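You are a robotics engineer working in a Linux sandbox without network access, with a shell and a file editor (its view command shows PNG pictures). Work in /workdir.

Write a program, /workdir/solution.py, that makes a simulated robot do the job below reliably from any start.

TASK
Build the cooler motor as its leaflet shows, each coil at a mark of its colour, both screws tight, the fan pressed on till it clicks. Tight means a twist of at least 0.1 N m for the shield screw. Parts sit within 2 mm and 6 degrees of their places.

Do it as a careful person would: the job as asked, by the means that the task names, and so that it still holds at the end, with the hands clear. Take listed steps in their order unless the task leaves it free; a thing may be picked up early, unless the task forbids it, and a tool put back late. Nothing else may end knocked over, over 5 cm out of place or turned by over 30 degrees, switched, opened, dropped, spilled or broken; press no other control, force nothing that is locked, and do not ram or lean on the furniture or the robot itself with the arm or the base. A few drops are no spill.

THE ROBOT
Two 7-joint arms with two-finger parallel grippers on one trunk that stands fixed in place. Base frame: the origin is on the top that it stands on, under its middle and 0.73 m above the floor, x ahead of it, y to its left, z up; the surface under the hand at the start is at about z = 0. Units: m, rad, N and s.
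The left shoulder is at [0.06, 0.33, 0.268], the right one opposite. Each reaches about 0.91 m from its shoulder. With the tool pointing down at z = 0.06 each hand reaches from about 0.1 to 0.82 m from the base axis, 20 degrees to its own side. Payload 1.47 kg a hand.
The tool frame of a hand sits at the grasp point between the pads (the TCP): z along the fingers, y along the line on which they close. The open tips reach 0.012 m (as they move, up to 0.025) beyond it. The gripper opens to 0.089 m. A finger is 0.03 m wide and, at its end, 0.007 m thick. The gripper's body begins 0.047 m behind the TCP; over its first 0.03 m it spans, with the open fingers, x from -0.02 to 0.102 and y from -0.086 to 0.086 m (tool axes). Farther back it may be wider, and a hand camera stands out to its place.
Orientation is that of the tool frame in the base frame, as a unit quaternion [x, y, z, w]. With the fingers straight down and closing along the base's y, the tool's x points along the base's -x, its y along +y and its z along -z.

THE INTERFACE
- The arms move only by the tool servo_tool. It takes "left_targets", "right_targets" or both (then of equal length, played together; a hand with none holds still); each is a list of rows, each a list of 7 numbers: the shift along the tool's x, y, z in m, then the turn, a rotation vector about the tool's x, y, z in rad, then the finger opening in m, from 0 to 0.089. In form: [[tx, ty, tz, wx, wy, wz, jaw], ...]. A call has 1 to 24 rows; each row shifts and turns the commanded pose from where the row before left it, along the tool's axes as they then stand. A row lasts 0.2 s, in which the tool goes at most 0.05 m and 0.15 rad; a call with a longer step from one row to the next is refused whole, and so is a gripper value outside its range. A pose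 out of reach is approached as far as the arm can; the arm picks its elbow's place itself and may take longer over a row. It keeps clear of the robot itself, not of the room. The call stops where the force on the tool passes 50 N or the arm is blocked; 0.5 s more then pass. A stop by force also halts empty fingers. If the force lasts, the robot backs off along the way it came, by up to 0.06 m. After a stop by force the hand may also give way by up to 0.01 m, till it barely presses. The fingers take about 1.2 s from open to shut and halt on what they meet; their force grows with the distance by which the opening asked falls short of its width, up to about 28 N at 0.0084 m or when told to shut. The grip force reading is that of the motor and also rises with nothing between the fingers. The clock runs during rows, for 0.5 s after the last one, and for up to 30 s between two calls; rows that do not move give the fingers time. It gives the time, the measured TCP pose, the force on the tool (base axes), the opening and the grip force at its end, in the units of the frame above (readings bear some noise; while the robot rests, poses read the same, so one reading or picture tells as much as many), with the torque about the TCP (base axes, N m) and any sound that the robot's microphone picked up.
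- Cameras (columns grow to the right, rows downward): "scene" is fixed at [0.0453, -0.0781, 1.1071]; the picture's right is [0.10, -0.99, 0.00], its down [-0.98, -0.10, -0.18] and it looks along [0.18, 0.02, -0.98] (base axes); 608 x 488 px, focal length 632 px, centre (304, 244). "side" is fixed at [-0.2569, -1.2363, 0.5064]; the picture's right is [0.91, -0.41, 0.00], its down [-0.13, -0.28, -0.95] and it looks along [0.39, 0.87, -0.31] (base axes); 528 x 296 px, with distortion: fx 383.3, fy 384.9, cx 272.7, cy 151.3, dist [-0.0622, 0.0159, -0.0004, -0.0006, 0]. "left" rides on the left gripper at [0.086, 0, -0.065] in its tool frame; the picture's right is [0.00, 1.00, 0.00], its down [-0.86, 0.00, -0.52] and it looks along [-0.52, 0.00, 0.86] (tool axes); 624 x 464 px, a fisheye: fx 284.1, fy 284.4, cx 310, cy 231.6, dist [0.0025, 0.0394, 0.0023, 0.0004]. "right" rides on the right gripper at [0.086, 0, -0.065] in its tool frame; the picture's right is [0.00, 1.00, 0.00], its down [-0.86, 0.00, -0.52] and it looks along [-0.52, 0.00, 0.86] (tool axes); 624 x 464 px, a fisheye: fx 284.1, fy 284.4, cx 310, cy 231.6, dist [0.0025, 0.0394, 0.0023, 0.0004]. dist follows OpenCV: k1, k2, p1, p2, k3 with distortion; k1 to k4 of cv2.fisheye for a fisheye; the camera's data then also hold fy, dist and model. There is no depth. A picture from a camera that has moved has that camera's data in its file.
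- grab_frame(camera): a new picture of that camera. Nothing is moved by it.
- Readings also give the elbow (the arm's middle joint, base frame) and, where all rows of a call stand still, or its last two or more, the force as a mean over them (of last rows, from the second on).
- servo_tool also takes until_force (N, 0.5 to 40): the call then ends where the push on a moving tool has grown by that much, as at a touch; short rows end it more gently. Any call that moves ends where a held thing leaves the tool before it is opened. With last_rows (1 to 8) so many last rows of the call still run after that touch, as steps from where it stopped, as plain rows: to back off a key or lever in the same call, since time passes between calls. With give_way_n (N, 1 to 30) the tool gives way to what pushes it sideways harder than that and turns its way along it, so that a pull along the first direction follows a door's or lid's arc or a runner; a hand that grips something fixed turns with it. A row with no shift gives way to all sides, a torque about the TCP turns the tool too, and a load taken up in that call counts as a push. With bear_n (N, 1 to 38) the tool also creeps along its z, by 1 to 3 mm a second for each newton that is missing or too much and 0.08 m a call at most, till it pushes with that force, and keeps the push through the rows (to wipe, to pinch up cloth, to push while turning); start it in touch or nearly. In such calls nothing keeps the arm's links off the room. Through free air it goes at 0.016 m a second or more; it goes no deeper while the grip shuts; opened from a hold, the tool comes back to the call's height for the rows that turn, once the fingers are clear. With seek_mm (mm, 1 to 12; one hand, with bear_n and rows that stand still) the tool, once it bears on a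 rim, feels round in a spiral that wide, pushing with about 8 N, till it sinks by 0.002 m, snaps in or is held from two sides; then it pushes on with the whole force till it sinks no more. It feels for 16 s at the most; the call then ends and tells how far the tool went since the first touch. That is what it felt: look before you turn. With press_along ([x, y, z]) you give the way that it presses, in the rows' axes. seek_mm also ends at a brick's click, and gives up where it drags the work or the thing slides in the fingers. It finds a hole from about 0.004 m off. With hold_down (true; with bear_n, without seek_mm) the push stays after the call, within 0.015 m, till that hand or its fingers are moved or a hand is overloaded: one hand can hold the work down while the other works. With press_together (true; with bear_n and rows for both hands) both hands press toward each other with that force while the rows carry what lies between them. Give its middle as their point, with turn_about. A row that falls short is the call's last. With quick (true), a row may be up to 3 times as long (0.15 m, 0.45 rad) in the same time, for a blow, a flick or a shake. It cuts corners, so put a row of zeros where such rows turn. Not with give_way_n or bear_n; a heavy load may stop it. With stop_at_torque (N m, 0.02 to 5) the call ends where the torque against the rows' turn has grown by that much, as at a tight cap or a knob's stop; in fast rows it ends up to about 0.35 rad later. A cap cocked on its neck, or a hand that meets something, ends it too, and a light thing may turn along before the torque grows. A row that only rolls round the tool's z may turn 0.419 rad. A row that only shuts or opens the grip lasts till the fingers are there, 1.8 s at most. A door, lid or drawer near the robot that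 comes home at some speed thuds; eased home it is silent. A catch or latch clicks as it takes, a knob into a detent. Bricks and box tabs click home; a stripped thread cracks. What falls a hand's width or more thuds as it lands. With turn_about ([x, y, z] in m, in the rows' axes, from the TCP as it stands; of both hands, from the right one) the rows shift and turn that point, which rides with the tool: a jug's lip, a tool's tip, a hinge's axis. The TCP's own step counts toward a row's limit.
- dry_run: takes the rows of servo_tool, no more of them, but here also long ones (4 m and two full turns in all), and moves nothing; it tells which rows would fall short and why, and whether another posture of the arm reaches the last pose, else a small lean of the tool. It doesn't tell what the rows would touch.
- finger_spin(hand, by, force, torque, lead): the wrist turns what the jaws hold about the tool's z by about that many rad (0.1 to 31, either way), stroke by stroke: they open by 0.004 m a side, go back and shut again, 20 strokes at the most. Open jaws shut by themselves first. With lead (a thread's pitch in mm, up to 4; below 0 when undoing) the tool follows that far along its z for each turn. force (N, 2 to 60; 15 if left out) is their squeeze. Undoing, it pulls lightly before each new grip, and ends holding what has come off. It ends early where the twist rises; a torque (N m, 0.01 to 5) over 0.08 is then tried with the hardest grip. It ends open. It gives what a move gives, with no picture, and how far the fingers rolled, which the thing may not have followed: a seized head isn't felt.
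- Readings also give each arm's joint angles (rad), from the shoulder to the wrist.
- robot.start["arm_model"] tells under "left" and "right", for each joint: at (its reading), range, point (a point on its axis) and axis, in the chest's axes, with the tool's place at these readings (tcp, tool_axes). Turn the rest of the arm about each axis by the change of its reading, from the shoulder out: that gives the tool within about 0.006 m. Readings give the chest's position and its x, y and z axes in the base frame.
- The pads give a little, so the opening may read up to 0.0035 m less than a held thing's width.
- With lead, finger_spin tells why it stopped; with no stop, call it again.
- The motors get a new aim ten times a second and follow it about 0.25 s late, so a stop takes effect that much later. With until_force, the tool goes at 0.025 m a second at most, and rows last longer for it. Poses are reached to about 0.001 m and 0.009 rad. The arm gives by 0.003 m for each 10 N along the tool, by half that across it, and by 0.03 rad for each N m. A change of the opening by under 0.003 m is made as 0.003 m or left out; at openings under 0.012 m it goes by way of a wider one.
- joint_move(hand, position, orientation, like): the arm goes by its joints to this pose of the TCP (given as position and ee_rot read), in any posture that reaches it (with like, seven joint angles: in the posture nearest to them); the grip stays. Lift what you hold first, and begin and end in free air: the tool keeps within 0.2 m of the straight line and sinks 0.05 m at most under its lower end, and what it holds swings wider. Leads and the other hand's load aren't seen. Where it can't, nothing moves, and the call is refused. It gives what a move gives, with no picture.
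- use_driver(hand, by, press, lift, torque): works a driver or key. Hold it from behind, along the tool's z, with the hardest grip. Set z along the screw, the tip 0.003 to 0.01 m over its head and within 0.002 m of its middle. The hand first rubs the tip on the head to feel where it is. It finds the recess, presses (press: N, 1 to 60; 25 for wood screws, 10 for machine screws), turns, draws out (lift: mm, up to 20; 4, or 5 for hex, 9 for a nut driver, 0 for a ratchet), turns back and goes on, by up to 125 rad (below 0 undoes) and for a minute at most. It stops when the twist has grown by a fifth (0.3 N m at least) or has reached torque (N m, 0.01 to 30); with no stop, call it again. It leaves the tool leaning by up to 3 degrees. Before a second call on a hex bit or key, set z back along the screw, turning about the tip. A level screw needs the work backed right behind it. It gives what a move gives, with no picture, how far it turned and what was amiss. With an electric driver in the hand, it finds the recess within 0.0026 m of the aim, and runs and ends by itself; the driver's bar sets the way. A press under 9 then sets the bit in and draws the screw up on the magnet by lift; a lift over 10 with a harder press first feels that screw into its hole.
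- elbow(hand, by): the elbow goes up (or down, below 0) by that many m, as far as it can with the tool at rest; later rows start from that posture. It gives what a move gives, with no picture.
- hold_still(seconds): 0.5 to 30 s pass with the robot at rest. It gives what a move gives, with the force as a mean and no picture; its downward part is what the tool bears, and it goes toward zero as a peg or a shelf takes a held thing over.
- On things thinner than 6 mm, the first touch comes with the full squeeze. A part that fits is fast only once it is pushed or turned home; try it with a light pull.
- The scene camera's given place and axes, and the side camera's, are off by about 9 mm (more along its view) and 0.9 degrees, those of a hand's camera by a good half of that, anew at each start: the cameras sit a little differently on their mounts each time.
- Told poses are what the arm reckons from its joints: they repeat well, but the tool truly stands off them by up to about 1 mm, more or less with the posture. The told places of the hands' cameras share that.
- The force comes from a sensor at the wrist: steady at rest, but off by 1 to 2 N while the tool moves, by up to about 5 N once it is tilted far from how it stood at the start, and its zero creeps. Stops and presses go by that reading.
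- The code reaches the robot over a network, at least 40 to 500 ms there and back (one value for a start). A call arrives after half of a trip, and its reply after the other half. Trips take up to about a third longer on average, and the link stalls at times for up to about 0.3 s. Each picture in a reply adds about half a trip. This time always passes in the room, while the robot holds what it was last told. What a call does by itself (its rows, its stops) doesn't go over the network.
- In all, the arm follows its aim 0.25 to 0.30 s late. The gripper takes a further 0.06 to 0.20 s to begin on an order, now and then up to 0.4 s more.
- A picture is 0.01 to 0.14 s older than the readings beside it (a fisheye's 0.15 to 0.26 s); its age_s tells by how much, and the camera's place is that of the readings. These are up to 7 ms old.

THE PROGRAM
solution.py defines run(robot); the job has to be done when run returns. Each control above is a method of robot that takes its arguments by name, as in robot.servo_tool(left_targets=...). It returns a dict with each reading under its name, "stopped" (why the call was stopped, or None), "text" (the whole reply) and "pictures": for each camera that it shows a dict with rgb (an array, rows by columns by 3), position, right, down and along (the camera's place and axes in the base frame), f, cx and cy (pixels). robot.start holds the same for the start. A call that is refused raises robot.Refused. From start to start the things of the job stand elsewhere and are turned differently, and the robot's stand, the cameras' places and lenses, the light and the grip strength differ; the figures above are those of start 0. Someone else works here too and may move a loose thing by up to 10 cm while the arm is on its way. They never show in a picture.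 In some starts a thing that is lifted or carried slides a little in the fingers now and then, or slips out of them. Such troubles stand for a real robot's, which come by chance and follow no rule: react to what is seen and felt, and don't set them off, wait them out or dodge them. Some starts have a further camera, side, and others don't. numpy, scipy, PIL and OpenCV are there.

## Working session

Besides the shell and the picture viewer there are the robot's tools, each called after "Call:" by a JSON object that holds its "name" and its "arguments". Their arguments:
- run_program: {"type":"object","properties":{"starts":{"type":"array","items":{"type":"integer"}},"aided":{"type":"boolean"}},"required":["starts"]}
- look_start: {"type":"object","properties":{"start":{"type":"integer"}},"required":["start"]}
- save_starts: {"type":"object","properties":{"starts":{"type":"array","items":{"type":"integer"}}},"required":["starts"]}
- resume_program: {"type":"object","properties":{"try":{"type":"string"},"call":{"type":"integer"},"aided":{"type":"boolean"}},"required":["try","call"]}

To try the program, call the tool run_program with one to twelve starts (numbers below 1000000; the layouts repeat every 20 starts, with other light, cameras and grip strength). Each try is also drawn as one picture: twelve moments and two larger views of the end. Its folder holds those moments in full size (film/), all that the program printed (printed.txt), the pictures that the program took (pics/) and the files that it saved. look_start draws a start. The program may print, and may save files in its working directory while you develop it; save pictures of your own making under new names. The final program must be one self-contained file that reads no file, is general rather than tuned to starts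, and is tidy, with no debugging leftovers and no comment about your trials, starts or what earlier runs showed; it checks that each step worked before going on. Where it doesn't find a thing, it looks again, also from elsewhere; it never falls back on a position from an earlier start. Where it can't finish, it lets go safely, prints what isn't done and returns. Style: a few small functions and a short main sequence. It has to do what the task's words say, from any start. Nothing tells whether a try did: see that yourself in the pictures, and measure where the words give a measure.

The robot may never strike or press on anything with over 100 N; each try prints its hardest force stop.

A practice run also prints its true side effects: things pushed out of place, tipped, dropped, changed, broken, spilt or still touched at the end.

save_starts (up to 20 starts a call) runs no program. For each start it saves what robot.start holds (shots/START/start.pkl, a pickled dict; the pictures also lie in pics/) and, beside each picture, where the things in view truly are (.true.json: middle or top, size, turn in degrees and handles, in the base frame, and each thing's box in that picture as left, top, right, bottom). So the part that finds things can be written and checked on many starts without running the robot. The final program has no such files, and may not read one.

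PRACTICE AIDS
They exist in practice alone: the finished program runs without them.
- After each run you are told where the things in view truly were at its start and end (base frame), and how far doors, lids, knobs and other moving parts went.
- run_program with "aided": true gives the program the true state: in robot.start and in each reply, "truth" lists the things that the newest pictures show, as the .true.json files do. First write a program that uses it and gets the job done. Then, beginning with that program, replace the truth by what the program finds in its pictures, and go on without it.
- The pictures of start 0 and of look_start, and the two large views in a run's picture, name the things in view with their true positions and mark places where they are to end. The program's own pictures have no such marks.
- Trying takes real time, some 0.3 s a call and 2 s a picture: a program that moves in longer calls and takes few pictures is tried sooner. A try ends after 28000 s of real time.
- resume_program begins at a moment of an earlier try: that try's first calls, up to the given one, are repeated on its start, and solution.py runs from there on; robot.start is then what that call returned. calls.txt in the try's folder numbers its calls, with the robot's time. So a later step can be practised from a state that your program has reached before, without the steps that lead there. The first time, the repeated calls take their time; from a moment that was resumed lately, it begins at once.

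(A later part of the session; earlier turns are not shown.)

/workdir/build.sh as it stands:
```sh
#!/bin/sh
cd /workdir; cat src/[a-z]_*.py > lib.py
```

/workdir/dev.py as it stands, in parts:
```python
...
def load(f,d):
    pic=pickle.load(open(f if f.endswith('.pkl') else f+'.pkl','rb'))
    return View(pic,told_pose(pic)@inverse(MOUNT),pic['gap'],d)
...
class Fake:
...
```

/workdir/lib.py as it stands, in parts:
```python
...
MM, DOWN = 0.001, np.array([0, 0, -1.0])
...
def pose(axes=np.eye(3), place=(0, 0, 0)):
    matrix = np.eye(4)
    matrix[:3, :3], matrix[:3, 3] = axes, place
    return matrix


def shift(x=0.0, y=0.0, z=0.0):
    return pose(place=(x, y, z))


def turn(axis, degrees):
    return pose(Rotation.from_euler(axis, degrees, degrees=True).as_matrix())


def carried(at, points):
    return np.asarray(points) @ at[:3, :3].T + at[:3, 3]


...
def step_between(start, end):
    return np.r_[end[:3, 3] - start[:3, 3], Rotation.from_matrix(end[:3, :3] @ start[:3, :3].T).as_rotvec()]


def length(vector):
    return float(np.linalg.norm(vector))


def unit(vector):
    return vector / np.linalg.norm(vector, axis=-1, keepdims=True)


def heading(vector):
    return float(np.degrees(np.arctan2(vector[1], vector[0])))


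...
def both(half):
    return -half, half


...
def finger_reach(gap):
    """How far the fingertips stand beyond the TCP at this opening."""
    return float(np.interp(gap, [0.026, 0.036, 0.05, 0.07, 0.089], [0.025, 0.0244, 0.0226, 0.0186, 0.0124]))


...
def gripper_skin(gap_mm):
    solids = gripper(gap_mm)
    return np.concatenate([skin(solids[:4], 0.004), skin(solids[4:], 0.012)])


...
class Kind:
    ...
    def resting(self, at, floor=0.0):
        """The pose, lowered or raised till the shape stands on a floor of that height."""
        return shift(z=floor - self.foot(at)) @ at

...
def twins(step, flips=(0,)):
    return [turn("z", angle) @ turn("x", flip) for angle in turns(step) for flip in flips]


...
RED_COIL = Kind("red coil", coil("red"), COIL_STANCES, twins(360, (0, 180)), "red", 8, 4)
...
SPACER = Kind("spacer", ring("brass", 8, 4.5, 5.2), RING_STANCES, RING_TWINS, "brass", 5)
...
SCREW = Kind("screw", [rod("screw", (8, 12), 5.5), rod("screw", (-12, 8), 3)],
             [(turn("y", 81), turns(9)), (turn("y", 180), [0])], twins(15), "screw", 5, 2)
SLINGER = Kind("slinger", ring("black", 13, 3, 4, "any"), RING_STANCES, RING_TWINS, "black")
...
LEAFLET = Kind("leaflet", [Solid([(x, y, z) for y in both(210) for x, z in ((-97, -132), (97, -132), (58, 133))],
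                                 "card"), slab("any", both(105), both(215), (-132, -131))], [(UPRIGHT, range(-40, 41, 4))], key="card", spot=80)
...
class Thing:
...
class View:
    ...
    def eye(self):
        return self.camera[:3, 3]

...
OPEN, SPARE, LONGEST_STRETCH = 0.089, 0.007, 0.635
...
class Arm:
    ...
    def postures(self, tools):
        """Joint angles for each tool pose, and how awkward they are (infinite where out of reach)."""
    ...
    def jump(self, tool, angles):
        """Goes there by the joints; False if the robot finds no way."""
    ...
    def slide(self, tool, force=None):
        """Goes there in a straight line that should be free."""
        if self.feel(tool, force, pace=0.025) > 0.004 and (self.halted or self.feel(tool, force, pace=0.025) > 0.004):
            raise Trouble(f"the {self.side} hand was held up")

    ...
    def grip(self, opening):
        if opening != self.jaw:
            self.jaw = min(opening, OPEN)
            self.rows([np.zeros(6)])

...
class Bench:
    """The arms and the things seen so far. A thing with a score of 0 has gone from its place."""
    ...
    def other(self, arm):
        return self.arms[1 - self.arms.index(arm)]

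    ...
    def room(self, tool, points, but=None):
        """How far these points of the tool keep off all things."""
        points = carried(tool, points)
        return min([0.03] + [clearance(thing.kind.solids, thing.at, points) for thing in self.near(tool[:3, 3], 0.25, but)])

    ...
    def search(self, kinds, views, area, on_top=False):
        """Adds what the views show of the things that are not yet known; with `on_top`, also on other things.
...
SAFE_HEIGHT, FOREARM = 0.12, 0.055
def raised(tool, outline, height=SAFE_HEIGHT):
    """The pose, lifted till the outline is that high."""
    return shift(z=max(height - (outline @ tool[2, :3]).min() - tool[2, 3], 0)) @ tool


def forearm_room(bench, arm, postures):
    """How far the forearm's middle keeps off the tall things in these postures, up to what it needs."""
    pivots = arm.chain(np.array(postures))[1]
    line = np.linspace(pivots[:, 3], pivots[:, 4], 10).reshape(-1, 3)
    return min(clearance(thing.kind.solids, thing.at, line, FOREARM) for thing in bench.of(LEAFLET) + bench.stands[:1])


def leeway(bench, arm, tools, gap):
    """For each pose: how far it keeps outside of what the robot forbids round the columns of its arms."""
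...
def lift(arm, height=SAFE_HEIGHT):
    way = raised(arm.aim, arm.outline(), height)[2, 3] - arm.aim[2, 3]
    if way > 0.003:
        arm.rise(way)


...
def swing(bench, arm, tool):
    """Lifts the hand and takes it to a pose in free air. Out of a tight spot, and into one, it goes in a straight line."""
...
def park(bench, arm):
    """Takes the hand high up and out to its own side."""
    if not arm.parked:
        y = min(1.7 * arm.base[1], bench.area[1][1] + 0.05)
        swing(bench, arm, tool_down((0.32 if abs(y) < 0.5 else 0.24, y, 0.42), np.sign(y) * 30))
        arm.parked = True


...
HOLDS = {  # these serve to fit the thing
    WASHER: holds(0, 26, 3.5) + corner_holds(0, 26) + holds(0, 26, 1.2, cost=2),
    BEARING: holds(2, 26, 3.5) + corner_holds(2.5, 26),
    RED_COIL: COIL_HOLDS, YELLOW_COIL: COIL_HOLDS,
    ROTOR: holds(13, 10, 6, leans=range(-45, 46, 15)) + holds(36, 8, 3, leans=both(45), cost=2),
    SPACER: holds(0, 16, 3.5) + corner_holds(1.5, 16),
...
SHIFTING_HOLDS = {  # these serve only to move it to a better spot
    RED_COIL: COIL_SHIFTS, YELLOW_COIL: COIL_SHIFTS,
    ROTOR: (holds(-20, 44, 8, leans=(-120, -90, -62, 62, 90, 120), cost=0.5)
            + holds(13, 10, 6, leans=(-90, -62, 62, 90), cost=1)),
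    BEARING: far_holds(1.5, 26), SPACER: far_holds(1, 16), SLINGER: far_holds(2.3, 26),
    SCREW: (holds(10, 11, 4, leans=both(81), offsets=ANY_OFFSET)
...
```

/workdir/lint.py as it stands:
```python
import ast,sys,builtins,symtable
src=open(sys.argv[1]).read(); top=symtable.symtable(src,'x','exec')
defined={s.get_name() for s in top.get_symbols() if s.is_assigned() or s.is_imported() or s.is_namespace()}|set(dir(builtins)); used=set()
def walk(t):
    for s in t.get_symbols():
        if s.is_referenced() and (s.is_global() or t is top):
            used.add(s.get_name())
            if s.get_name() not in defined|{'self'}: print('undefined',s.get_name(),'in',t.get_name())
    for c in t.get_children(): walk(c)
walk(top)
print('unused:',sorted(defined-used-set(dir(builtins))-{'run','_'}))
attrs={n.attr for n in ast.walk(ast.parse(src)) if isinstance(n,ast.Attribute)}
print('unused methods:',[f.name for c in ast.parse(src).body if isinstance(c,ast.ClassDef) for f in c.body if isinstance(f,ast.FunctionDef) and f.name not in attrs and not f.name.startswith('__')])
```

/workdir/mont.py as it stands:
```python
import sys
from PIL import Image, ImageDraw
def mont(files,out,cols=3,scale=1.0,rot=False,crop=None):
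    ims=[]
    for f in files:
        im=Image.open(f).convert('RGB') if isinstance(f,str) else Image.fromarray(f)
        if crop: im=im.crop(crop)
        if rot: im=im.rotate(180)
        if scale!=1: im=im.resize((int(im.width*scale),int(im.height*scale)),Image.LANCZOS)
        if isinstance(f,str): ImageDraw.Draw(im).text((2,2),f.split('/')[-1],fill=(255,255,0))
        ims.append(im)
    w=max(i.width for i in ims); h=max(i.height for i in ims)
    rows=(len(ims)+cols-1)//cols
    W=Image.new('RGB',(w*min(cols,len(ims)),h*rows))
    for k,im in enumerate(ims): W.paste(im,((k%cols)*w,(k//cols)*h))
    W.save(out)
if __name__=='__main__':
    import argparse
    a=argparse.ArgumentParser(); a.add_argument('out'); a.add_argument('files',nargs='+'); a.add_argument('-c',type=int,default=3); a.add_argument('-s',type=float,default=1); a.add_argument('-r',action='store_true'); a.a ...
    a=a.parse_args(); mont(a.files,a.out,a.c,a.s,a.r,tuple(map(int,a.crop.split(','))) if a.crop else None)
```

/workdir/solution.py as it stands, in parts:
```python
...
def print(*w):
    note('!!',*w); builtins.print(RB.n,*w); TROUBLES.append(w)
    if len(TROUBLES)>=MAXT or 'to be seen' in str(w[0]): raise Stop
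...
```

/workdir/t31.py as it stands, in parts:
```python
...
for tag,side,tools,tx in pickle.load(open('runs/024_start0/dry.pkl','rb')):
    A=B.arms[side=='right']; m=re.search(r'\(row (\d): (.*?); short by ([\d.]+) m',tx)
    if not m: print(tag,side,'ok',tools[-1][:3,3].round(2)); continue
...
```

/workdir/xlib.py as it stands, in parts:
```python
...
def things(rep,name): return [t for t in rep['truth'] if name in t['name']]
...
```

```bash
cd /workdir; awk '$1>=540 && $1<=546' runs/034_start50/log.txt | grep -v "true-est" | cut -c1-190 | sed 's/it found no way there; nothing moved//' | head -24;  sed -n 541,550p runs/034_start50/calls.txt | tr '\n' ';'; grep -h REFUSED runs/03[24]_*/log.txt | awk '{$1="";print}' | sed 's/.*\] //' | sort | uniq -c; grep -c REFUSED runs/03[24]_*/log.txt | tr '\n' ' ' | sed 's/runs.//g; s/.log.txt//g'
```

```text
 542 gap 10.8 11.0
 543 REFUSED joint_move right [0.38  0.068 0.212] [ 0.85  0.51  0.09 -0.08] [ 0.87  0.01  0.    2.15  0.12  0.77 -0.28] 
 543 REFUSED joint_move right [0.332 0.008 0.262] [ 0.85  0.51  0.09 -0.08] [ 0.86 -0.3   0.    2.31  0.11  0.91 -0.27] 
 543 REFUSED joint_move right [ 0.284 -0.051  0.342] [ 0.85  0.51  0.09 -0.08] [ 0.84 -0.59  0.    2.31  0.1   1.21 -0.26] 
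 543 REFUSED joint_move right [0.444 0.148 0.342] [ 0.85  0.51  0.09 -0.08] [ 0.86  0.29  0.    1.4   0.09  1.22 -0.23] 
 544 REFUSED joint_move right [0.38  0.068 0.212] [ 0.85  0.51  0.09 -0.07] [ 0.87  0.01  0.    2.15  0.12  0.77 -0.28] 
 544 REFUSED joint_move right [0.332 0.008 0.262] [ 0.85  0.51  0.09 -0.07] [ 0.86 -0.3   0.    2.31  0.11  0.91 -0.27] 
 544 REFUSED joint_move right [ 0.284 -0.051  0.342] [ 0.85  0.51  0.09 -0.07] [ 0.84 -0.59  0.    2.31  0.1   1.21 -0.26] 
 544 REFUSED joint_move right [0.444 0.148 0.342] [ 0.85  0.51  0.09 -0.07] [ 0.86  0.3   0.    1.4   0.09  1.22 -0.23] 
 544 REFUSED joint_move right [ 0.365 -0.009  0.212] [ 0.85  0.52  0.11 -0.05] [ 0.79 -0.23  0.    2.4   0.08  0.73 -0.36] 
 544 REFUSED joint_move right [ 0.319 -0.057  0.262] [ 0.85  0.52  0.11 -0.05] [ 0.78 -0.52 -0.    2.5   0.07  0.93 -0.35] 
 544 REFUSED joint_move right [ 0.273 -0.105  0.342] [ 0.85  0.52  0.11 -0.05] [ 0.77 -0.78 -0.    2.43  0.06  1.26 -0.34] 
 544 REFUSED joint_move right [0.426 0.055 0.342] [ 0.85  0.52  0.11 -0.05] [ 0.79 -0.02  0.    1.8   0.06  1.12 -0.33] 
 546 REFUSED joint_move right [0.357 0.018 0.155] [ 0.69  0.68 -0.19  0.19] [ 1.01  0.4  -0.    1.73 -0.27  1.49 -0.46] 
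 546 REFUSED joint_move right [0.258 0.249 0.253] [ 0.74  0.56  0.19 -0.32] [ 1.2   0.12  0.    2.07  0.93  0.4  -0.85] 
 546 REFUSED joint_move right [0.229 0.162 0.253] [ 0.74  0.56  0.19 -0.32] [ 1.21 -0.17 -0.01  2.39  0.99  0.38 -0.92] 
 546 REFUSED joint_move right [0.199 0.075 0.333] [ 0.74  0.56  0.19 -0.32] [ 1.13 -0.61 -0.    2.56  0.67  0.62 -0.6 ] 
 546 REFUSED joint_move right [0.298 0.365 0.333] [ 0.74  0.56  0.19 -0.32] [ 1.17  0.45  0.01  1.43  0.57  0.65 -0.46] 
 546 REFUSED joint_move right [ 0.329 -0.144  0.227] [ 0.69  0.68 -0.19  0.19] [ 0.85 -0.15 -0.    2.22 -0.34  1.51 -0.6 ] 
 546 REFUSED joint_move right [0.271 0.165 0.271] [ 0.73  0.58  0.24 -0.26] [ 1.16 -0.14 -0.    2.34  0.74  0.34 -0.82] 
 546 REFUSED joint_move right [0.24  0.091 0.271] [ 0.73  0.58  0.24 -0.26] [ 1.15 -0.43 -0.01  2.6   0.7   0.36 -0.79] 
 546 REFUSED joint_move right [0.208 0.017 0.334] [ 0.73  0.58  0.24 -0.26] [ 1.05 -0.84 -0.    2.69  0.48  0.68 -0.57] 
 546 REFUSED joint_move right [0.313 0.264 0.334] [ 0.73  0.58  0.24 -0.26] [ 1.12  0.14  0.    1.86  0.51  0.52 -0.58] 
 546 !! the right arm finds no way; trying again
541 1160.5 s servo_tool;542 1161.9 s servo_tool;543 1164.0 s servo_tool;544 1166.5 s servo_tool;545 1171.6 s servo_tool;546 1174.0 s servo_tool;547 1179.4 s servo_tool;548 1182.9 s servo_tool;549 1185.0 s servo_tool;     78 it found no way there; nothing moved
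032_start1:4 032_start11:1 032_start12:1 032_start14:0 032_start15:0 032_start17:0 032_start19:0 032_start3:0 032_start4:0 032_start6:0 032_start8:6 032_start9:0 034_start40:0 034_start41:13 034_start42:0 034_start45:1 034_start46:0 034_start47:0 034_start48:0 034_start50:52 034_start53:0 034_start56:0 034_start57:0 034_start58:0 
```

```bash
cd /workdir; cat mk.sh; cat > x_probe2.py <<'E'

import pickle,builtins
def note(*w): pass
def run(robot):
    B=Bench(robot); L,R=B.arms; out=[]; seed=int(abs(robot.start['left_position'][0])*1e4); rng=np.random.default_rng(seed)
    B.things.append(Thing(LEAFLET,shift(0.58,0,0.132),1)); B.things.append(Thing(LEAFLET,shift(0.58,-0.3,0.132),1))
    def dry(A,tools,jaws):
        way=[A.aim]+tools; rows=[[*map(float,step_between(np.eye(4),inverse(a)@b)),float(j)] for a,b,j in zip(way,way[1:],jaws)]
        try: return robot.dry_run(**{A.side+'_targets':rows})['text']
        except robot.Refused as e: return 'REFUSED '+str(e)
    park(B,L); park(B,R)
    # the case of the leaning pick
    def P(p,x,z): x,z=unit(np.array(x)),unit(np.array(z)); y=unit(np.cross(z,x)); return pose(np.c_[np.cross(y,z),y,z],p)
    hi=P([0.474,-0.108,0.148],[0.57,0.3,0.77],[0.68,0.34,-0.64]); lo=P([0.461,-0.114,0.06],[0.61,0.2,0.77],[0.73,0.24,-0.64])
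    goal=pose(Rotation.from_quat([0.69,0.68,-0.19,0.19]).as_matrix(),[0.357,0.018,0.155])
    if seed%2:
        keep=B.things; B.things=[]
        swing(B,R,hi); print('hi',R.angles); R.slide(shift(z=0.088)@lo); print(R.angles); R.slide(shift(z=0.02)@lo); print('lo',R.angles); R.grip(0.011); lift(R); print('lifted',R.angles,R.tool[:3,3])
        print(dry(R,[goal],[0.011]))
        mid=pose(Rotation.from_quat([0.85,0.51,0.09,-0.08]).as_matrix(),[0.284,-0.051,0.342]); print(dry(R,[mid],[0.011]))
        ok=R.jump(mid,R.postures([mid])[0][0]); print('mid',ok,R.angles)
        try: swing(B,R,goal); print('goal',R.angles)
        except Trouble as e: print(e,R.angles)
        B.things=keep; R.grip(OPEN); park(B,R)
    cases=[]
    while len(cases)<70:
        A=B.arms[len(cases)>=35]; kind=[RED_COIL,RED_COIL,SPACER,SLINGER,SCREW][rng.integers(5)]
        a=np.radians(rng.uniform(-40,130))*-np.sign(A.base[1]); r=rng.uniform(0.084,0.15)
        at=kind.resting(shift(*(A.base+r*np.array([np.cos(a),np.sin(a),0])))@turn('z',rng.uniform(0,360))@kind.stances[0][0])
        hs=HOLDS[kind]+SHIFTING_HOLDS[kind]; h=hs[rng.integers(len(hs))]; tool=at@kind.twins[rng.integers(len(kind.twins))]@h.tool
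        if tool[2,2]>-0.5 or abs(tool[2,1])>0.24: continue
        hand=gripper_skin(round(h.opening/MM)); w=carried(tool,hand)
        if w[:,2].min()<-0.0015 or B.room(tool,hand)<0.0003: continue
        high=raised(tool,hand); out_=unit((tool[:3,3]-A.base)*(1,1,0)); stage=shift(*0.12*out_)@high
        q,c=A.postures([tool,high,stage])
        if not np.isfinite(c).all() or np.abs(np.diff(q,axis=0)).max()>1.2 or B.room(stage,hand)<0.02 or forearm_room(B,A,q)<FOREARM: continue
        cases.append((A,tool,high,stage,h,q))
    for side in B.arms:
        mine=[c for c in cases if c[0] is side]; park(B,B.other(side)); park(B,side)
        far=[dry(A,[tool],[h.opening]) for A,tool,high,stage,h,q in mine]
        for (A,tool,high,stage,h,q),f in zip(mine,far):
            A.grip(h.opening)
            try: swing(B,A,stage)
            except Trouble as e: print(e,A.angles); continue
            out.append((A.side,tool,high,stage,h.opening,h.width,q,A.angles,f,dry(A,[high,tool,tool,high],[h.opening]*2+[h.width]*2),dry(A,[shift(*0.12*unit((tool[:3,3]-A.base)*(1,1,0)))@tool,shift(*-0.06*unit((tool[:3,3]-A.base)*(1,1,0)))@tool],[h.opening]*2)))
            pickle.dump(out,open('dry.pkl','wb'))
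        side.grip(OPEN)
E
./build.sh; cat lib.py x_probe2.py > solution.py; python -c "import solution"; python - <<'E'
import pickle
print([(n,int(abs(pickle.load(open(f'/workdir/shots/{n}/start.pkl','rb'))['left_position'][0])*1e4)%2) for n in range(8)])
E
```

```text
#!/bin/sh
# mk.sh ["python settings"]  -> development solution.py
cd /workdir; ./build.sh; cat lib.py xdev.py > solution.py; echo "$1" >> solution.py; python lint.py lib.py; python -c "import ast;ast.parse(open('solution.py').read())"
[(0, 0), (1, 0), (2, 0), (3, 0), (4, 0), (5, 1), (6, 1), (7, 0)]
```

Call:
{"name": "run_program", "arguments": {"starts": [4,5,6,7], "aided": true}}

```text
start 4: the program ran to its end; ended at 409 s after 369 calls; force stops 0; side effects: none; picture: runs/036_start4/film.png
truly, at the start (base frame, m): blued spring washer middle [0.24, -0.222, 0.015], turned -90.0 degrees; sealed motor bearing middle [0.24, -0.277, 0.018], turned -90.0 degrees; red pole coil middle [0.184, 0.149, 0.02], turned 35.0 degrees; yellow pole coil middle [0.18, -0.007, 0.02], turned 28.0 degrees; red pole coil middle [0.258, 0.142, 0.02], turned 37.0 degrees; yellow pole coil middle [0.313, 0.093, 0.02], turned 9.0 degrees; red pole coil middle [0.112, 0.139, 0.02], turned 4.0 degrees; yellow pole coil middle [0.316, 0.195, 0.02], turned 23.0 degrees; red pole coil middle [0.177, 0.206, 0.02], turned 23.0 degrees; yellow pole coil middle [0.328, 0.267, 0.02], turned 90.0 degrees; cage rotor middle [0.479, -0.094, 0.042], turned 29.0 degrees; brass rotor spacer middle [0.278, -0.465, 0.005], turned 87.0 degrees; sealed motor bearing middle [0.24, -0.333, 0.018], turned -90.0 degrees; upper motor shield middle [0.435, 0.125, 0.013], turned -10.0 degrees; black water slinger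 middle [0.233, -0.036, 0.003], turned 25.0 degrees; shield screw middle [0.379, -0.253, 0.004], turned -72.0 degrees
truly, at the end (base frame, m): blued spring washer middle [0.24, -0.222, 0.015], turned -90.0 degrees; sealed motor bearing middle [0.24, -0.277, 0.018], turned -90.0 degrees; red pole coil middle [0.184, 0.149, 0.02], turned 35.0 degrees; yellow pole coil middle [0.18, -0.007, 0.02], turned 28.0 degrees; red pole coil middle [0.258, 0.142, 0.02], turned 37.0 degrees; yellow pole coil middle [0.313, 0.093, 0.02], turned 9.0 degrees; red pole coil middle [0.112, 0.139, 0.02], turned 4.0 degrees; yellow pole coil middle [0.316, 0.195, 0.02], turned 23.0 degrees; red pole coil middle [0.177, 0.206, 0.02], turned 23.0 degrees; yellow pole coil middle [0.328, 0.267, 0.02], turned 90.0 degrees; cage rotor middle [0.479, -0.094, 0.042], turned 29.0 degrees; brass rotor spacer middle [0.278, -0.465, 0.005], turned 87.0 degrees; sealed motor bearing middle [0.24, -0.333, 0.018], turned -90.0 degrees; upper motor shield middle [0.435, 0.125, 0.013], turned -10.0 degrees; black water slinger middle [0.233, -0.036, 0.003], turned 25.0 degrees; shield screw middle [0.379, -0.253, 0.004], turned -72.0 degrees
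the left arm finds no way [ 1.78  -0.93   0.037  2.431  0.073  2.039  0.105]

start 5: the program ran to its end; ended at 406 s after 396 calls; force stops 0; side effects: none; picture: runs/036_start5/film.png
truly, at the start (base frame, m): blued spring washer middle [0.24, -0.272, 0.015], turned -90.0 degrees; sealed motor bearing middle [0.24, -0.327, 0.018], turned -90.0 degrees; red pole coil middle [0.193, -0.042, 0.02], turned 144.0 degrees; yellow pole coil middle [0.208, 0.027, 0.02], turned 1.0 degrees; red pole coil middle [0.124, 0.042, 0.02], turned 85.0 degrees; yellow pole coil middle [0.293, 0.123, 0.02], turned -5.0 degrees; red pole coil middle [0.173, 0.129, 0.02], turned 72.0 degrees; yellow pole coil middle [0.357, 0.221, 0.02], turned 56.0 degrees; red pole coil middle [0.205, 0.29, 0.02], turned -133.0 degrees; yellow pole coil middle [0.297, 0.253, 0.02], turned -162.0 degrees; cage rotor middle [0.484, -0.213, 0.042], turned -71.0 degrees; brass rotor spacer middle [0.139, -0.109, 0.005], turned 88.0 degrees; sealed motor bearing middle [0.24, -0.383, 0.018], turned -90.0 degrees; upper motor shield middle [0.435, 0.075, 0.013], turned -10.0 degrees; black water slinger middle [0.104, -0.256, 0.003], turned -31.0 degrees; shield screw middle [0.408, -0.282, 0.004], turned 33.0 degrees
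truly, at the end (base frame, m): blued spring washer middle [0.24, -0.272, 0.015], turned -90.0 degrees; sealed motor bearing middle [0.24, -0.327, 0.018], turned -90.0 degrees; red pole coil middle [0.193, -0.042, 0.02], turned 144.0 degrees; yellow pole coil middle [0.208, 0.027, 0.02], turned 1.0 degrees; red pole coil middle [0.124, 0.042, 0.02], turned 85.0 degrees; yellow pole coil middle [0.293, 0.123, 0.02], turned -5.0 degrees; red pole coil middle [0.173, 0.129, 0.02], turned 72.0 degrees; yellow pole coil middle [0.357, 0.221, 0.02], turned 56.0 degrees; red pole coil middle [0.205, 0.29, 0.02], turned -133.0 degrees; yellow pole coil middle [0.297, 0.253, 0.02], turned -162.0 degrees; cage rotor middle [0.484, -0.213, 0.042], turned -71.0 degrees; brass rotor spacer middle [0.139, -0.109, 0.005], turned 88.0 degrees; sealed motor bearing middle [0.24, -0.383, 0.018], turned -90.0 degrees; upper motor shield middle [0.435, 0.075, 0.013], turned -10.0 degrees; black water slinger middle [0.104, -0.256, 0.003], turned -31.0 degrees; shield screw middle [0.408, -0.282, 0.004], turned 33.0 degrees
hi [ 0.351  0.049  0.192  2.822  0.119 -0.6   -0.073]
[ 0.471  0.045  0.265  2.829  0.559 -0.642 -0.194]
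lo [ 0.555  0.368  0.131  2.791  0.394 -0.906 -0.049]
lifted [ 0.599  0.045  0.143  2.829  0.56  -0.642 -0.188] [ 0.4601 -0.1133  0.1476]
every row is in reach
every row is in reach
mid True [ 0.813 -0.6    0.014  2.32   0.119  1.203 -0.288]
goal [ 0.977  0.401  0.037  1.728 -0.286  1.491 -0.45 ]
the left arm finds no way [ 2.231 -0.745  0.049  2.368  0.061  2.082  0.04 ]
the left arm finds no way [ 2.009 -0.726  0.045  2.356  0.059  2.068  0.049]

start 6: the program ran to its end; ended at 546 s after 389 calls; force stops 0; side effects: none; picture: runs/036_start6/film.png
truly, at the start (base frame, m): blued spring washer middle [0.24, -0.372, 0.015], turned -90.0 degrees; sealed motor bearing middle [0.24, -0.427, 0.018], turned -90.0 degrees; red pole coil middle [0.132, -0.168, 0.02], turned -70.0 degrees; yellow pole coil middle [0.254, -0.029, 0.02], turned 9.0 degrees; red pole coil middle [0.234, -0.079, 0.02], turned -146.0 degrees; yellow pole coil middle [0.307, 0.001, 0.02], turned -22.0 degrees; red pole coil middle [0.181, 0.035, 0.02], turned 62.0 degrees; yellow pole coil middle [0.266, 0.101, 0.02], turned 11.0 degrees; red pole coil middle [0.099, 0.172, 0.02], turned 137.0 degrees; yellow pole coil middle [0.206, 0.13, 0.02], turned -177.0 degrees; cage rotor middle [0.172, -0.254, 0.042], turned 137.0 degrees; brass rotor spacer middle [0.118, -0.408, 0.005], turned -148.0 degrees; sealed motor bearing middle [0.24, -0.483, 0.018], turned -90.0 degrees; upper motor shield middle [0.434, -0.03, 0.013], turned -11.0 degrees; black water slinger middle [0.096, -0.561, 0.003], turned -145.0 degrees; shield screw middle [0.405, -0.457, 0.004], turned 30.0 degrees
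truly, at the end (base frame, m): blued spring washer middle [0.24, -0.372, 0.015], turned -90.0 degrees; sealed motor bearing middle [0.24, -0.427, 0.018], turned -90.0 degrees; red pole coil middle [0.132, -0.168, 0.02], turned -70.0 degrees; yellow pole coil middle [0.254, -0.029, 0.02], turned 9.0 degrees; red pole coil middle [0.234, -0.079, 0.02], turned -146.0 degrees; yellow pole coil middle [0.307, 0.001, 0.02], turned -22.0 degrees; red pole coil middle [0.181, 0.035, 0.02], turned 62.0 degrees; yellow pole coil middle [0.266, 0.101, 0.02], turned 11.0 degrees; red pole coil middle [0.099, 0.172, 0.02], turned 137.0 degrees; yellow pole coil middle [0.206, 0.13, 0.02], turned -177.0 degrees; cage rotor middle [0.172, -0.254, 0.042], turned 137.0 degrees; brass rotor spacer middle [0.118, -0.408, 0.005], turned -148.0 degrees; sealed motor bearing middle [0.24, -0.483, 0.018], turned -90.0 degrees; upper motor shield middle [0.434, -0.03, 0.013], turned -11.0 degrees; black water slinger middle [0.096, -0.561, 0.003], turned -145.0 degrees; shield screw middle [0.405, -0.457, 0.004], turned 30.0 degrees
hi [ 0.44   0.045  0.108  2.824  0.127 -0.597 -0.07 ]
[ 0.559  0.044  0.183  2.826  0.569 -0.639 -0.197]
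lo [ 0.522  0.37   0.169  2.789  0.408 -0.909 -0.066]
lifted [ 0.559  0.045  0.182  2.826  0.567 -0.639 -0.197] [ 0.4611 -0.1139  0.1481]
every row is in reach
every row is in reach
mid True [ 0.805 -0.597  0.021  2.318  0.122  1.203 -0.293]
goal [ 0.951  0.398  0.068  1.733 -0.298  1.491 -0.438]
the left hand was held up [ 1.77  -0.499  0.232  2.683  0.059  1.52  -0.112]
the left arm finds no way [ 1.773 -0.595  0.192  2.443  0.035  1.855 -0.131]
the left arm finds no way [ 1.773 -0.597  0.192  2.443  0.035  1.855 -0.131]
the right arm finds no way [ 2.204 -0.77   0.052  2.41   0.127  2.089  0.14 ]
the right arm finds no way [ 1.89  -0.763  0.042  2.379 -0.068  2.079 -0.194]

start 7: the program ran to its end; ended at 388 s after 353 calls; force stops 0; side effects: none; picture: runs/036_start7/film.png
truly, at the start (base frame, m): blued spring washer middle [0.24, -0.172, 0.015], turned -90.0 degrees; sealed motor bearing middle [0.24, -0.227, 0.018], turned -90.0 degrees; red pole coil middle [0.265, 0.163, 0.02], turned 106.0 degrees; yellow pole coil middle [0.221, 0.115, 0.02], turned 79.0 degrees; red pole coil middle [0.142, 0.247, 0.02], turned -167.0 degrees; yellow pole coil middle [0.298, 0.216, 0.02], turned -20.0 degrees; red pole coil middle [0.221, 0.255, 0.02], turned 50.0 degrees; yellow pole coil middle [0.331, 0.307, 0.02], turned 112.0 degrees; red pole coil middle [0.18, 0.328, 0.02], turned 40.0 degrees; yellow pole coil middle [0.345, 0.415, 0.02], turned 157.0 degrees; cage rotor middle [0.236, -0.065, 0.042], turned 137.0 degrees; brass rotor spacer middle [0.299, -0.281, 0.005], turned 107.0 degrees; sealed motor bearing middle [0.24, -0.283, 0.018], turned -90.0 degrees; upper motor shield middle [0.435, 0.175, 0.013], turned -10.0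 degrees; black water slinger middle [0.167, -0.055, 0.003], turned -138.0 degrees; shield screw middle [0.587, -0.228, 0.004], turned -80.0 degrees
truly, at the end (base frame, m): blued spring washer middle [0.24, -0.172, 0.015], turned -90.0 degrees; sealed motor bearing middle [0.24, -0.227, 0.018], turned -90.0 degrees; red pole coil middle [0.265, 0.163, 0.02], turned 106.0 degrees; yellow pole coil middle [0.221, 0.115, 0.02], turned 79.0 degrees; red pole coil middle [0.142, 0.247, 0.02], turned -167.0 degrees; yellow pole coil middle [0.298, 0.216, 0.02], turned -20.0 degrees; red pole coil middle [0.221, 0.255, 0.02], turned 50.0 degrees; yellow pole coil middle [0.331, 0.307, 0.02], turned 112.0 degrees; red pole coil middle [0.18, 0.328, 0.02], turned 40.0 degrees; yellow pole coil middle [0.345, 0.415, 0.02], turned 157.0 degrees; cage rotor middle [0.236, -0.065, 0.042], turned 137.0 degrees; brass rotor spacer middle [0.299, -0.281, 0.005], turned 107.0 degrees; sealed motor bearing middle [0.24, -0.283, 0.018], turned -90.0 degrees; upper motor shield middle [0.435, 0.175, 0.013], turned -10.0 degrees; black water slinger middle [0.167, -0.055, 0.003], turned -138.0 degrees; shield screw middle [0.587, -0.228, 0.004], turned -80.0 degrees
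the left hand was held up [ 1.801 -0.525  0.115  2.665 -0.176  1.529 -0.387]
```

```bash
cd /workdir; cat > t74.py <<'E'
from dev import *
import re,collections
D=[r for f in glob.glob('runs/036_*/dry.pkl') for r in pickle.load(open(f,'rb'))]
B=Bench(Fake(0)); c=collections.Counter()
for side,tool,high,stage,op,w,q,ang,far,near,rad in D:
    A=B.arms[side=='right']; lw=leeway(B,A,tool[None],op)[0]
    k=lambda t: 'ok' if 'every row' in t else re.sub(r'short by [-\d.]+ m and [-\d.]+ rad','',re.sub(r'by \[.*','',t.split('short: ')[1]))[:150]
    rows='ok' if 'every row' in near else re.search(r'row ([\d, ]+) \(',near)[1]
    c[(lw>0,re.sub(r'\d','N',k(far)),rows)]+=1
for k,v in sorted(c.items()): print(v,k)
print(len(D)); print(D[0][-3:])
E
python t74.py | cut -c1-260
```

```text
2 (np.False_, 'ok', '1, 2, 3, 4')
4 (np.False_, 'ok', '2, 3, 4')
3 (np.False_, "row N (row N: the arm would meet the robot's body; ; another posture of the arm reaches the last pose)", '2, 3, 4')
19 (np.False_, "row N (row N: the arm would meet the robot's body; ; no clear posture reaches the last pose from here)", '1, 2, 3, 4')
5 (np.False_, "row N (row N: the arm would meet the robot's body; ; no clear posture reaches the last pose from here)", '2, 3, 4')
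3 (np.False_, "row N (row N: the arm would meet the robot's body; ; no clear posture reaches the last pose from here; it does with the tool turned ", '1, 2, 3, 4')
10 (np.False_, "row N (row N: the arm would meet the robot's body; ; no clear posture reaches the last pose from here; it does with the tool turned ", '2, 3, 4')
7 (np.True_, 'ok', '2, 3, 4')
132 (np.True_, 'ok', 'ok')
2 (np.True_, "row N (row N: the arm would meet the robot's body; ; another posture of the arm reaches the last pose)", '2, 3, 4')
37 (np.True_, "row N (row N: the arm would meet the robot's body; ; another posture of the arm reaches the last pose)", 'ok')
2 (np.True_, "row N (row N: the arm would meet the robot's body; ; no clear posture reaches the last pose from here)", '1, 2, 3, 4')
3 (np.True_, "row N (row N: the arm would meet the robot's body; ; no clear posture reaches the last pose from here)", '2, 3')
1 (np.True_, "row N (row N: the arm would meet the robot's body; ; no clear posture reaches the last pose from here)", '2, 3, 4')
9 (np.True_, "row N (row N: the arm would meet the robot's body; ; no clear posture reaches the last pose from here)", 'ok')
1 (np.True_, "row N (row N: the arm would meet the robot's body; ; no clear posture reaches the last pose from here; it does with the tool turned ", '2, 3')
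6 (np.True_, "row N (row N: the arm would meet the robot's body; ; no clear posture reaches the last pose from here; it does with the tool turned ", '2, 3, 4')
25 (np.True_, "row N (row N: the arm would meet the robot's body; ; no clear posture reaches the last pose from here; it does with the tool turned ", 'ok')
271
('every row is in reach', 'every row is in reach', 'every row is in reach')
```

```bash
cd /workdir; cat > t74.py <<'E'
from dev import *
import re,collections
D=[r for f in sorted(glob.glob('runs/036_*/dry.pkl')) for r in pickle.load(open(f,'rb'))]
B=Bench(Fake(0))
for side,tool,high,stage,op,w,q,ang,far,near,rad in D:
    A=B.arms[side=='right']; lw=leeway(B,A,tool[None],op)[0]
    if lw>0 and 'every' not in near:
        o=unit((tool[:3,3]-A.base)*(1,1,0)); t=np.cross((0,0,1),o); F=np.c_[o,t,(0,0,1)]
        print(side[0],round(heading(o)),'r%.3f z%.3f lw%.3f op%.0f'%(length((tool[:3,3]-A.base)[:2]),tool[2,3],lw,op*1e3),'x',(tool[:3,0]@F).round(1),'z',(tool[:3,2]@F).round(1),'q',q[0].round(1),re.sub(r"; no clear.*|row \d: |the arm would | and .*",'',near.split('short: ')[1]),'|',re.search(r'short by ([\d.]+)',rad)[1] if 'short by' in rad else '-')
E
python t74.py | cut -c1-260
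```

```text
l -40 r0.107 z0.039 lw0.001 op33 x [ 0.6 -0.6 -0.5] z [-0.4  0.4 -0.8] q [ 1.1 -0.4  0.   3.1 -0.2  1.  -0.2] row 2, 3, 4 (meet the robot's body; short by 0.07 m | 0.065
l -126 r0.146 z0.030 lw0.030 op89 x [ 0.2 -0.8 -0.6] z [-0.1  0.6 -0.8] q [ 2.7 -0.3  0.   3.  -0.5  0.9 -0.3] row 2, 3 (meet the robot's body; short by 0.028 m | 0.068
l 1 r0.107 z0.030 lw0.003 op89 x [ 0.8 -0.3 -0.6] z [-0.5  0.2 -0.8] q [ 0.1 -0.2  0.   3.  -0.1  1.  -0.1] row 2, 3, 4 (meet the robot's body; short by 0.06 m | 0.058
r 41 r0.105 z0.044 lw0.006 op33 x [ 0.8  0.3 -0.5] z [-0.5 -0.2 -0.8] q [ 0.9 -0.4  0.   3.  -0.1  1.  -0.1] row 2, 3, 4 (meet the robot's body; short by 0.061 m | 0.062
l -63 r0.095 z0.044 lw0.001 op33 x [ 0.8  0.1 -0.5] z [-0.5 -0.1 -0.8] q [ 1.  -0.4 -0.   3.   0.   1.1  0. ] row 2, 3, 4 (meet the robot's body; short by 0.066 m | 0.068
l 21 r0.124 z0.030 lw0.001 op89 x [ 0.6 -0.5 -0.6] z [-0.4  0.4 -0.8] q [-0.  -0.2  0.   3.  -0.2  1.  -0.2] row 2, 3, 4 (meet the robot's body; short by 0.064 m | 0.06
l 11 r0.136 z0.030 lw0.001 op89 x [ 0.5 -0.7 -0.6] z [-0.3  0.5 -0.8] q [ 0.2 -0.2  0.   3.  -0.4  0.9 -0.2] row 2, 3, 4 (meet the robot's body; short by 0.06 m | 0.059
r 67 r0.099 z0.044 lw0.003 op33 x [ 0.7  0.5 -0.5] z [-0.5 -0.3 -0.8] q [ 1.5 -0.4  0.   3.1 -0.2  1.1 -0.1] row 2, 3, 4 (meet the robot's body; short by 0.063 m | 0.065
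r 120 r0.109 z0.030 lw0.018 op89 x [ 0.7  0.5 -0.6] z [-0.5 -0.3 -0.8] q [ 2.4 -0.3  0.   3.  -0.2  1.  -0.1] row 1, 2, 3, 4 (meet the robot's body; short by 0.004 m | 0.076
r 124 r0.116 z0.031 lw0.035 op23 x [-0.4 -0.7  0.6] z [-0.3 -0.5 -0.8] q [ 2.7 -0.3  0.   3.1 -0.4  1.   2.9] row 2, 3 (meet the robot's body; short by 0.033 m | 0.069
r -30 r0.121 z0.030 lw0.014 op23 x [-0.2 -0.7  0.7] z [-0.2 -0.7 -0.7] q [ 0.2 -0.1  0.   3.  -0.5  1.   3. ] row 2, 3 (meet the robot's body; short by 0.036 m | 0.068
r -9 r0.113 z0.039 lw0.006 op33 x [ 0.8  0.3 -0.5] z [-0.5 -0.2 -0.8] q [ 0.  -0.3  0.   3.  -0.1  1.  -0.1] row 2, 3, 4 (meet the robot's body; short by 0.067 m | 0.059
l -10 r0.108 z0.030 lw0.007 op33 x [ 0.8 -0.1 -0.6] z [-0.6  0.1 -0.8] q [ 0.2 -0.2  0.   3.  -0.1  1.  -0. ] row 2, 3, 4 (meet the robot's body; short by 0.074 m | 0.053
l -5 r0.112 z0.030 lw0.008 op33 x [ 0.8 -0.3 -0.6] z [-0.5  0.2 -0.8] q [ 0.2 -0.2  0.   3.  -0.1  1.  -0.1] row 2, 3, 4 (meet the robot's body; short by 0.074 m | 0.052
l 14 r0.107 z0.031 lw0.001 op23 x [ 0.7 -0.4 -0.6] z [-0.5  0.3 -0.8] q [-0.  -0.2  0.   3.  -0.2  1.  -0.1] row 2, 3, 4 (meet the robot's body; short by 0.078 m | 0.059
r 132 r0.111 z0.033 lw0.031 op33 x [-0.5 -0.6  0.5] z [-0.3 -0.4 -0.8] q [ 2.7 -0.4  0.   3.1 -0.3  1.   2.9] row 2, 3, 4 (meet the robot's body; short by 0.08 m | 0.066
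r 122 r0.138 z0.030 lw0.021 op89 x [ 0.2  0.8 -0.6] z [-0.1 -0.6 -0.8] q [ 2.7 -0.3  0.   3.1 -0.5  0.9 -0.3] row 2, 3, 4 (meet the robot's body; short by 0.07 m | 0.073
l 34 r0.107 z0.030 lw0.002 op33 x [ 0.7  0.5 -0.6] z [-0.5 -0.3 -0.8] q [-0.9 -0.3 -0.   3.   0.2  1.   0.1] row 2, 3, 4 (meet the robot's body; short by 0.094 m | 0.058
l -129 r0.099 z0.031 lw0.021 op23 x [ 0.7 -0.4 -0.6] z [-0.5  0.3 -0.8] q [ 2.5 -0.3  0.   3.  -0.2  1.  -0.1] row 1, 2, 3, 4 (meet the robot's body; short by 0.005 m | 0.069
r 38 r0.106 z0.030 lw0.003 op33 x [ 0.8 -0.2 -0.6] z [-0.5  0.2 -0.8] q [ 0.5 -0.2 -0.   3.   0.1  1.   0.1] row 2, 3, 4 (meet the robot's body; short by 0.077 m | 0.056
r -19 r0.122 z0.031 lw0.012 op23 x [ 0.3  0.8 -0.6] z [-0.2 -0.5 -0.8] q [ 0.2 -0.3  0.   3.1 -0.4  1.  -0.3] row 2, 3 (meet the robot's body; short by 0.022 m | 0.061
r 13 r0.115 z0.039 lw0.005 op33 x [ 0.7  0.5 -0.5] z [-0.4 -0.3 -0.8] q [ 0.5 -0.3  0.   3.  -0.2  1.  -0.2] row 2, 3, 4 (meet the robot's body; short by 0.067 m | 0.061
```

```bash
cd /workdir; cat > t75.py <<'E'
from dev import *
import re,collections
D=[r for f in sorted(glob.glob('runs/036_*/dry.pkl')) for r in pickle.load(open(f,'rb'))]
B=Bench(Fake(0)); bd=[]; free=[]
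def sh(t):
    m=re.search(r'row (\d)[\d, ]* \(row \d: (.*?); short by ([\d.]+) m and ([\d.]+) rad',t)
    return m and (int(m[1]),m[2],float(m[3]),float(m[4]))
c=collections.Counter()
for side,tool,high,stage,op,w,q,ang,far,near,rad in D:
    A=B.arms[side=='right']; o=unit((tool[:3,3]-A.base)*(1,1,0)); rel=shift(*-A.base)
    s=sh(rad); c[s and (s[0],s[1][:30],s[3]>0.01)]+=1
    if s and 'body' in s[1] and s[0]==2 and s[3]<0.02: bd.append((rel@shift(*o*(s[2]-0.06))@tool,op,'rad',side))
    s=sh(near)
    if s and 'body' in s[1] and s[0]==2 and s[3]<.02: bd.append((rel@shift(z=s[2])@tool,op,'down',side))
    if s and 'body' in s[1] and s[0]==1 and s[3]<.02: bd.append((rel@shift(*o*s[2])@high,op,'high',side))
    if not s:
        for u in np.linspace(0,1,7): free.append((rel@shift(z=u*(high[2,3]-tool[2,3]))@tool,op)); free.append((free[-1][0],w))
print(c); print(collections.Counter(b[2] for b in bd),len(free))
pickle.dump((bd,free),open('dry_pts4.pkl','wb'))
import matplotlib; matplotlib.use('Agg')
E
python t75.py 2>&1 | tail -4 | cut -c1-500; cat > t76.py <<'E'
from dev import *
bd,free=pickle.load(open('dry_pts4.pkl','rb'))
T=np.array([b[0] for b in bd]); G=np.array([b[1] for b in bd]); TF=np.array([f[0] for f in free]); GF=np.array([f[1] for f in free])
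def dist(p,T,G):
    fr=np.array([finger_reach(g) for g in G]); one=np.ones_like(G); out=[]
    H=[(np.c_[p[0]*one,s*(G*p[1]+p[2]),p[3]+(fr-0.025)*p[4]],0) for s in (1,-1)]+[(np.c_[0*one,s*(G*p[5]+p[6]),p[7]*one],p[8]) for s in (1,-1)]
    for h,r in H:
        w=np.einsum('nij,nj->ni',T[:,:3,:3],h)+T[:,:3,3]
        for k in (9,13,17): out.append(np.linalg.norm(w-(p[k],p[k+1],p[k+2]),axis=1)-p[k+3]-r)
    return np.array(out)
rng=np.random.default_rng(0); res=[]
for it in range(25):
    p0=np.array([0,0.5,0.003,0.0,1, 0.3,0.02,-0.04,0.0, 0.014,0,0.03,0.09, 0,0,0.11,0.095, -0.05,0,0.02,0.07])+rng.normal(size=21)*np.array([.005,.05,.005,.01,.2,.1,.02,.02,.01]+[.01,.003,.02,.01]*3)
    f=lambda p: np.r_[dist(p,T,G).min(0),0.7*np.minimum(dist(p,TF[::3],GF[::3]).min(0),0)]
    r=least_squares(f,p0,loss='soft_l1',f_scale=0.002,max_nfev=40); res.append((r.cost,r.x))
res.sort(key=lambda r:r[0])
for c,p in res[:4]:
    d=dist(p,T,G); print(round(c*1e6),p.round(3),'rms',d.min(0).std().round(4),np.bincount(d.argmin(0),minlength=12))
p=res[0][1]; d=dist(p,T,G).min(0); print(np.percentile(d,[0,2,10,50,90,98,100]))
for i in np.argsort(-np.abs(d))[:12]: print(bd[i][2:],round(d[i],3),T[i,:3,3].round(3),T[i,:3,0].round(1),T[i,:3,2].round(1),G[i])
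E
time python t76.py | cut -c1-330
```

```text
  File "/workdir/t75.py", line 20, in <module>
    import matplotlib; matplotlib.use('Agg')
    ^^^^^^^^^^^^^^^^^
ModuleNotFoundError: No module named 'matplotlib'
373 [ 0.     0.499  0.002  0.018  0.95   0.235  0.056 -0.029 -0.019  0.017 -0.     0.056  0.086 -0.    -0.     0.137  0.089 -0.026  0.     0.054  0.088] rms 0.0025 [114  20   9 112   9   3  20   1   6  22   1   1]
373 [ 0.     0.499  0.002  0.018  0.95   0.235  0.056 -0.029 -0.019  0.017 -0.     0.056  0.086 -0.    -0.     0.137  0.089 -0.026  0.     0.054  0.088] rms 0.0025 [114  20   9 112   9   3  20   1   6  22   1   1]
373 [ 0.     0.499  0.002  0.018  0.95   0.235  0.056 -0.029 -0.019  0.017 -0.     0.056  0.086 -0.    -0.     0.137  0.089 -0.026  0.     0.054  0.088] rms 0.0025 [114  20   9 112   9   3  20   1   6  22   1   1]
373 [ 0.     0.499  0.002  0.018  0.95   0.234  0.056 -0.03  -0.019  0.017 -0.     0.056  0.086 -0.    -0.     0.138  0.089 -0.026  0.     0.053  0.088] rms 0.0025 [114  20  10 112   9   3  20   1   5  22   1   1]
[-0.0055 -0.003  -0.0016  0.      0.0016  0.004   0.0296]
('rad', 'left') 0.03 [ 0.089 -0.096  0.03 ] [-0.3  0.9  0.4] [-0.1  0.4 -0.9] 0.033
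('rad', 'left') 0.019 [ 0.037 -0.111  0.041] [ 0.6 -0.8 -0.3] [-0.2  0.3 -0.9] 0.033
('rad', 'left') 0.012 [0.107 0.051 0.031] [-0.9  0.2  0.5] [-0.5  0.1 -0.9] 0.018
('rad', 'left') 0.008 [0.114 0.018 0.031] [-0.7  0.5  0.5] [-0.4  0.3 -0.9] 0.018
('high', 'right') -0.006 [0.07  0.097 0.143] [ 0.8 -0.  -0.6] [-0.6  0.  -0.8] 0.089
('rad', 'right') 0.005 [ 0.108 -0.036  0.031] [-0.2  0.8  0.5] [-0.1  0.5 -0.9] 0.018
('down', 'left') 0.005 [0.089 0.059 0.124] [ 0.3  0.8 -0.6] [-0.2 -0.5 -0.8] 0.033
('down', 'left') -0.004 [ 0.089 -0.023  0.1  ] [ 0.7 -0.5 -0.6] [-0.5  0.3 -0.8] 0.089
('high', 'right') 0.004 [ 0.113 -0.04   0.148] [-0.3 -0.6  0.7] [-0.3 -0.6 -0.7] 0.033
('rad', 'left') 0.004 [ 0.098 -0.057  0.033] [-0.4  0.8  0.5] [-0.2  0.5 -0.8] 0.033
('high', 'left') -0.004 [ 0.076 -0.063  0.149] [ 0.4 -0.7 -0.6] [-0.3  0.5 -0.8] 0.023
('down', 'right') -0.004 [ 0.108 -0.001  0.113] [ 0.5  0.6 -0.6] [-0.4 -0.4 -0.8] 0.033
real	1m13.816s
user	1m42.908s
sys	0m0.133s
```

```bash
cd /workdir; cat ed.py; cat > t77.py <<'E'
from dev import *
bd,free=pickle.load(open('dry_pts4.pkl','rb'))
def lw(tools,gap):
    def distance(points,x):
        p=tools[:,:2,:3]@np.transpose(points)+tools[:,:2,3:]
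        return np.linalg.norm(p-np.array([[x],[0]]),axis=1).min(1)
    tips=[(0,y,finger_reach(gap)-0.007) for y in both(gap/2+0.002)]; kn=[(0,y,-0.029) for y in both(gap/4+0.056)]
    return np.min([distance(p,x)-r for p,r in((tips,0.088),(kn,0.07)) for x in(0.017,0,-0.026)],axis=0)
v=np.array([lw(b[0][None],b[1])[0] for b in bd]); print('boundary',np.percentile(v,[0,10,50,75,90,95,98,100]))
for k in('rad','down','high'): print(k,np.percentile(v[[b[2]==k for b in bd]],[0,10,50,75,90,95,100]))
v=np.array([lw(b[0][None],b[1])[0] for b in free]); print('free',np.percentile(v,[0,1,5,10,50]))
E
python t77.py
```

```text
def path(p): return 'src/'+p.removeprefix('src/').removesuffix('.py')+'.py'
def sub(p,a,b):
    p=path(p); s=open(p).read(); assert a in s,(p,a[:60]); open(p,'w').write(s.replace(a,b,1))
def between(p,a,b,new):
    p=path(p); s=open(p).read(); i=s.index(a); j=s.index(b,i+1) if b else len(s); open(p,'w').write(s[:i]+new+s[j:])
boundary [-0.0207 -0.0144 -0.0082 -0.0065 -0.0042 -0.0034 -0.0019  0.0203]
rad [-0.0151 -0.0132 -0.0077 -0.0062 -0.0036 -0.0032  0.0203]
down [-0.0207 -0.017  -0.0104 -0.0072 -0.0064 -0.0056 -0.0043]
high [-0.0205 -0.0178 -0.015  -0.0139 -0.0121 -0.0113 -0.009 ]
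free [-0.0196 -0.0048 -0.0025  0.0003  0.0188]
```

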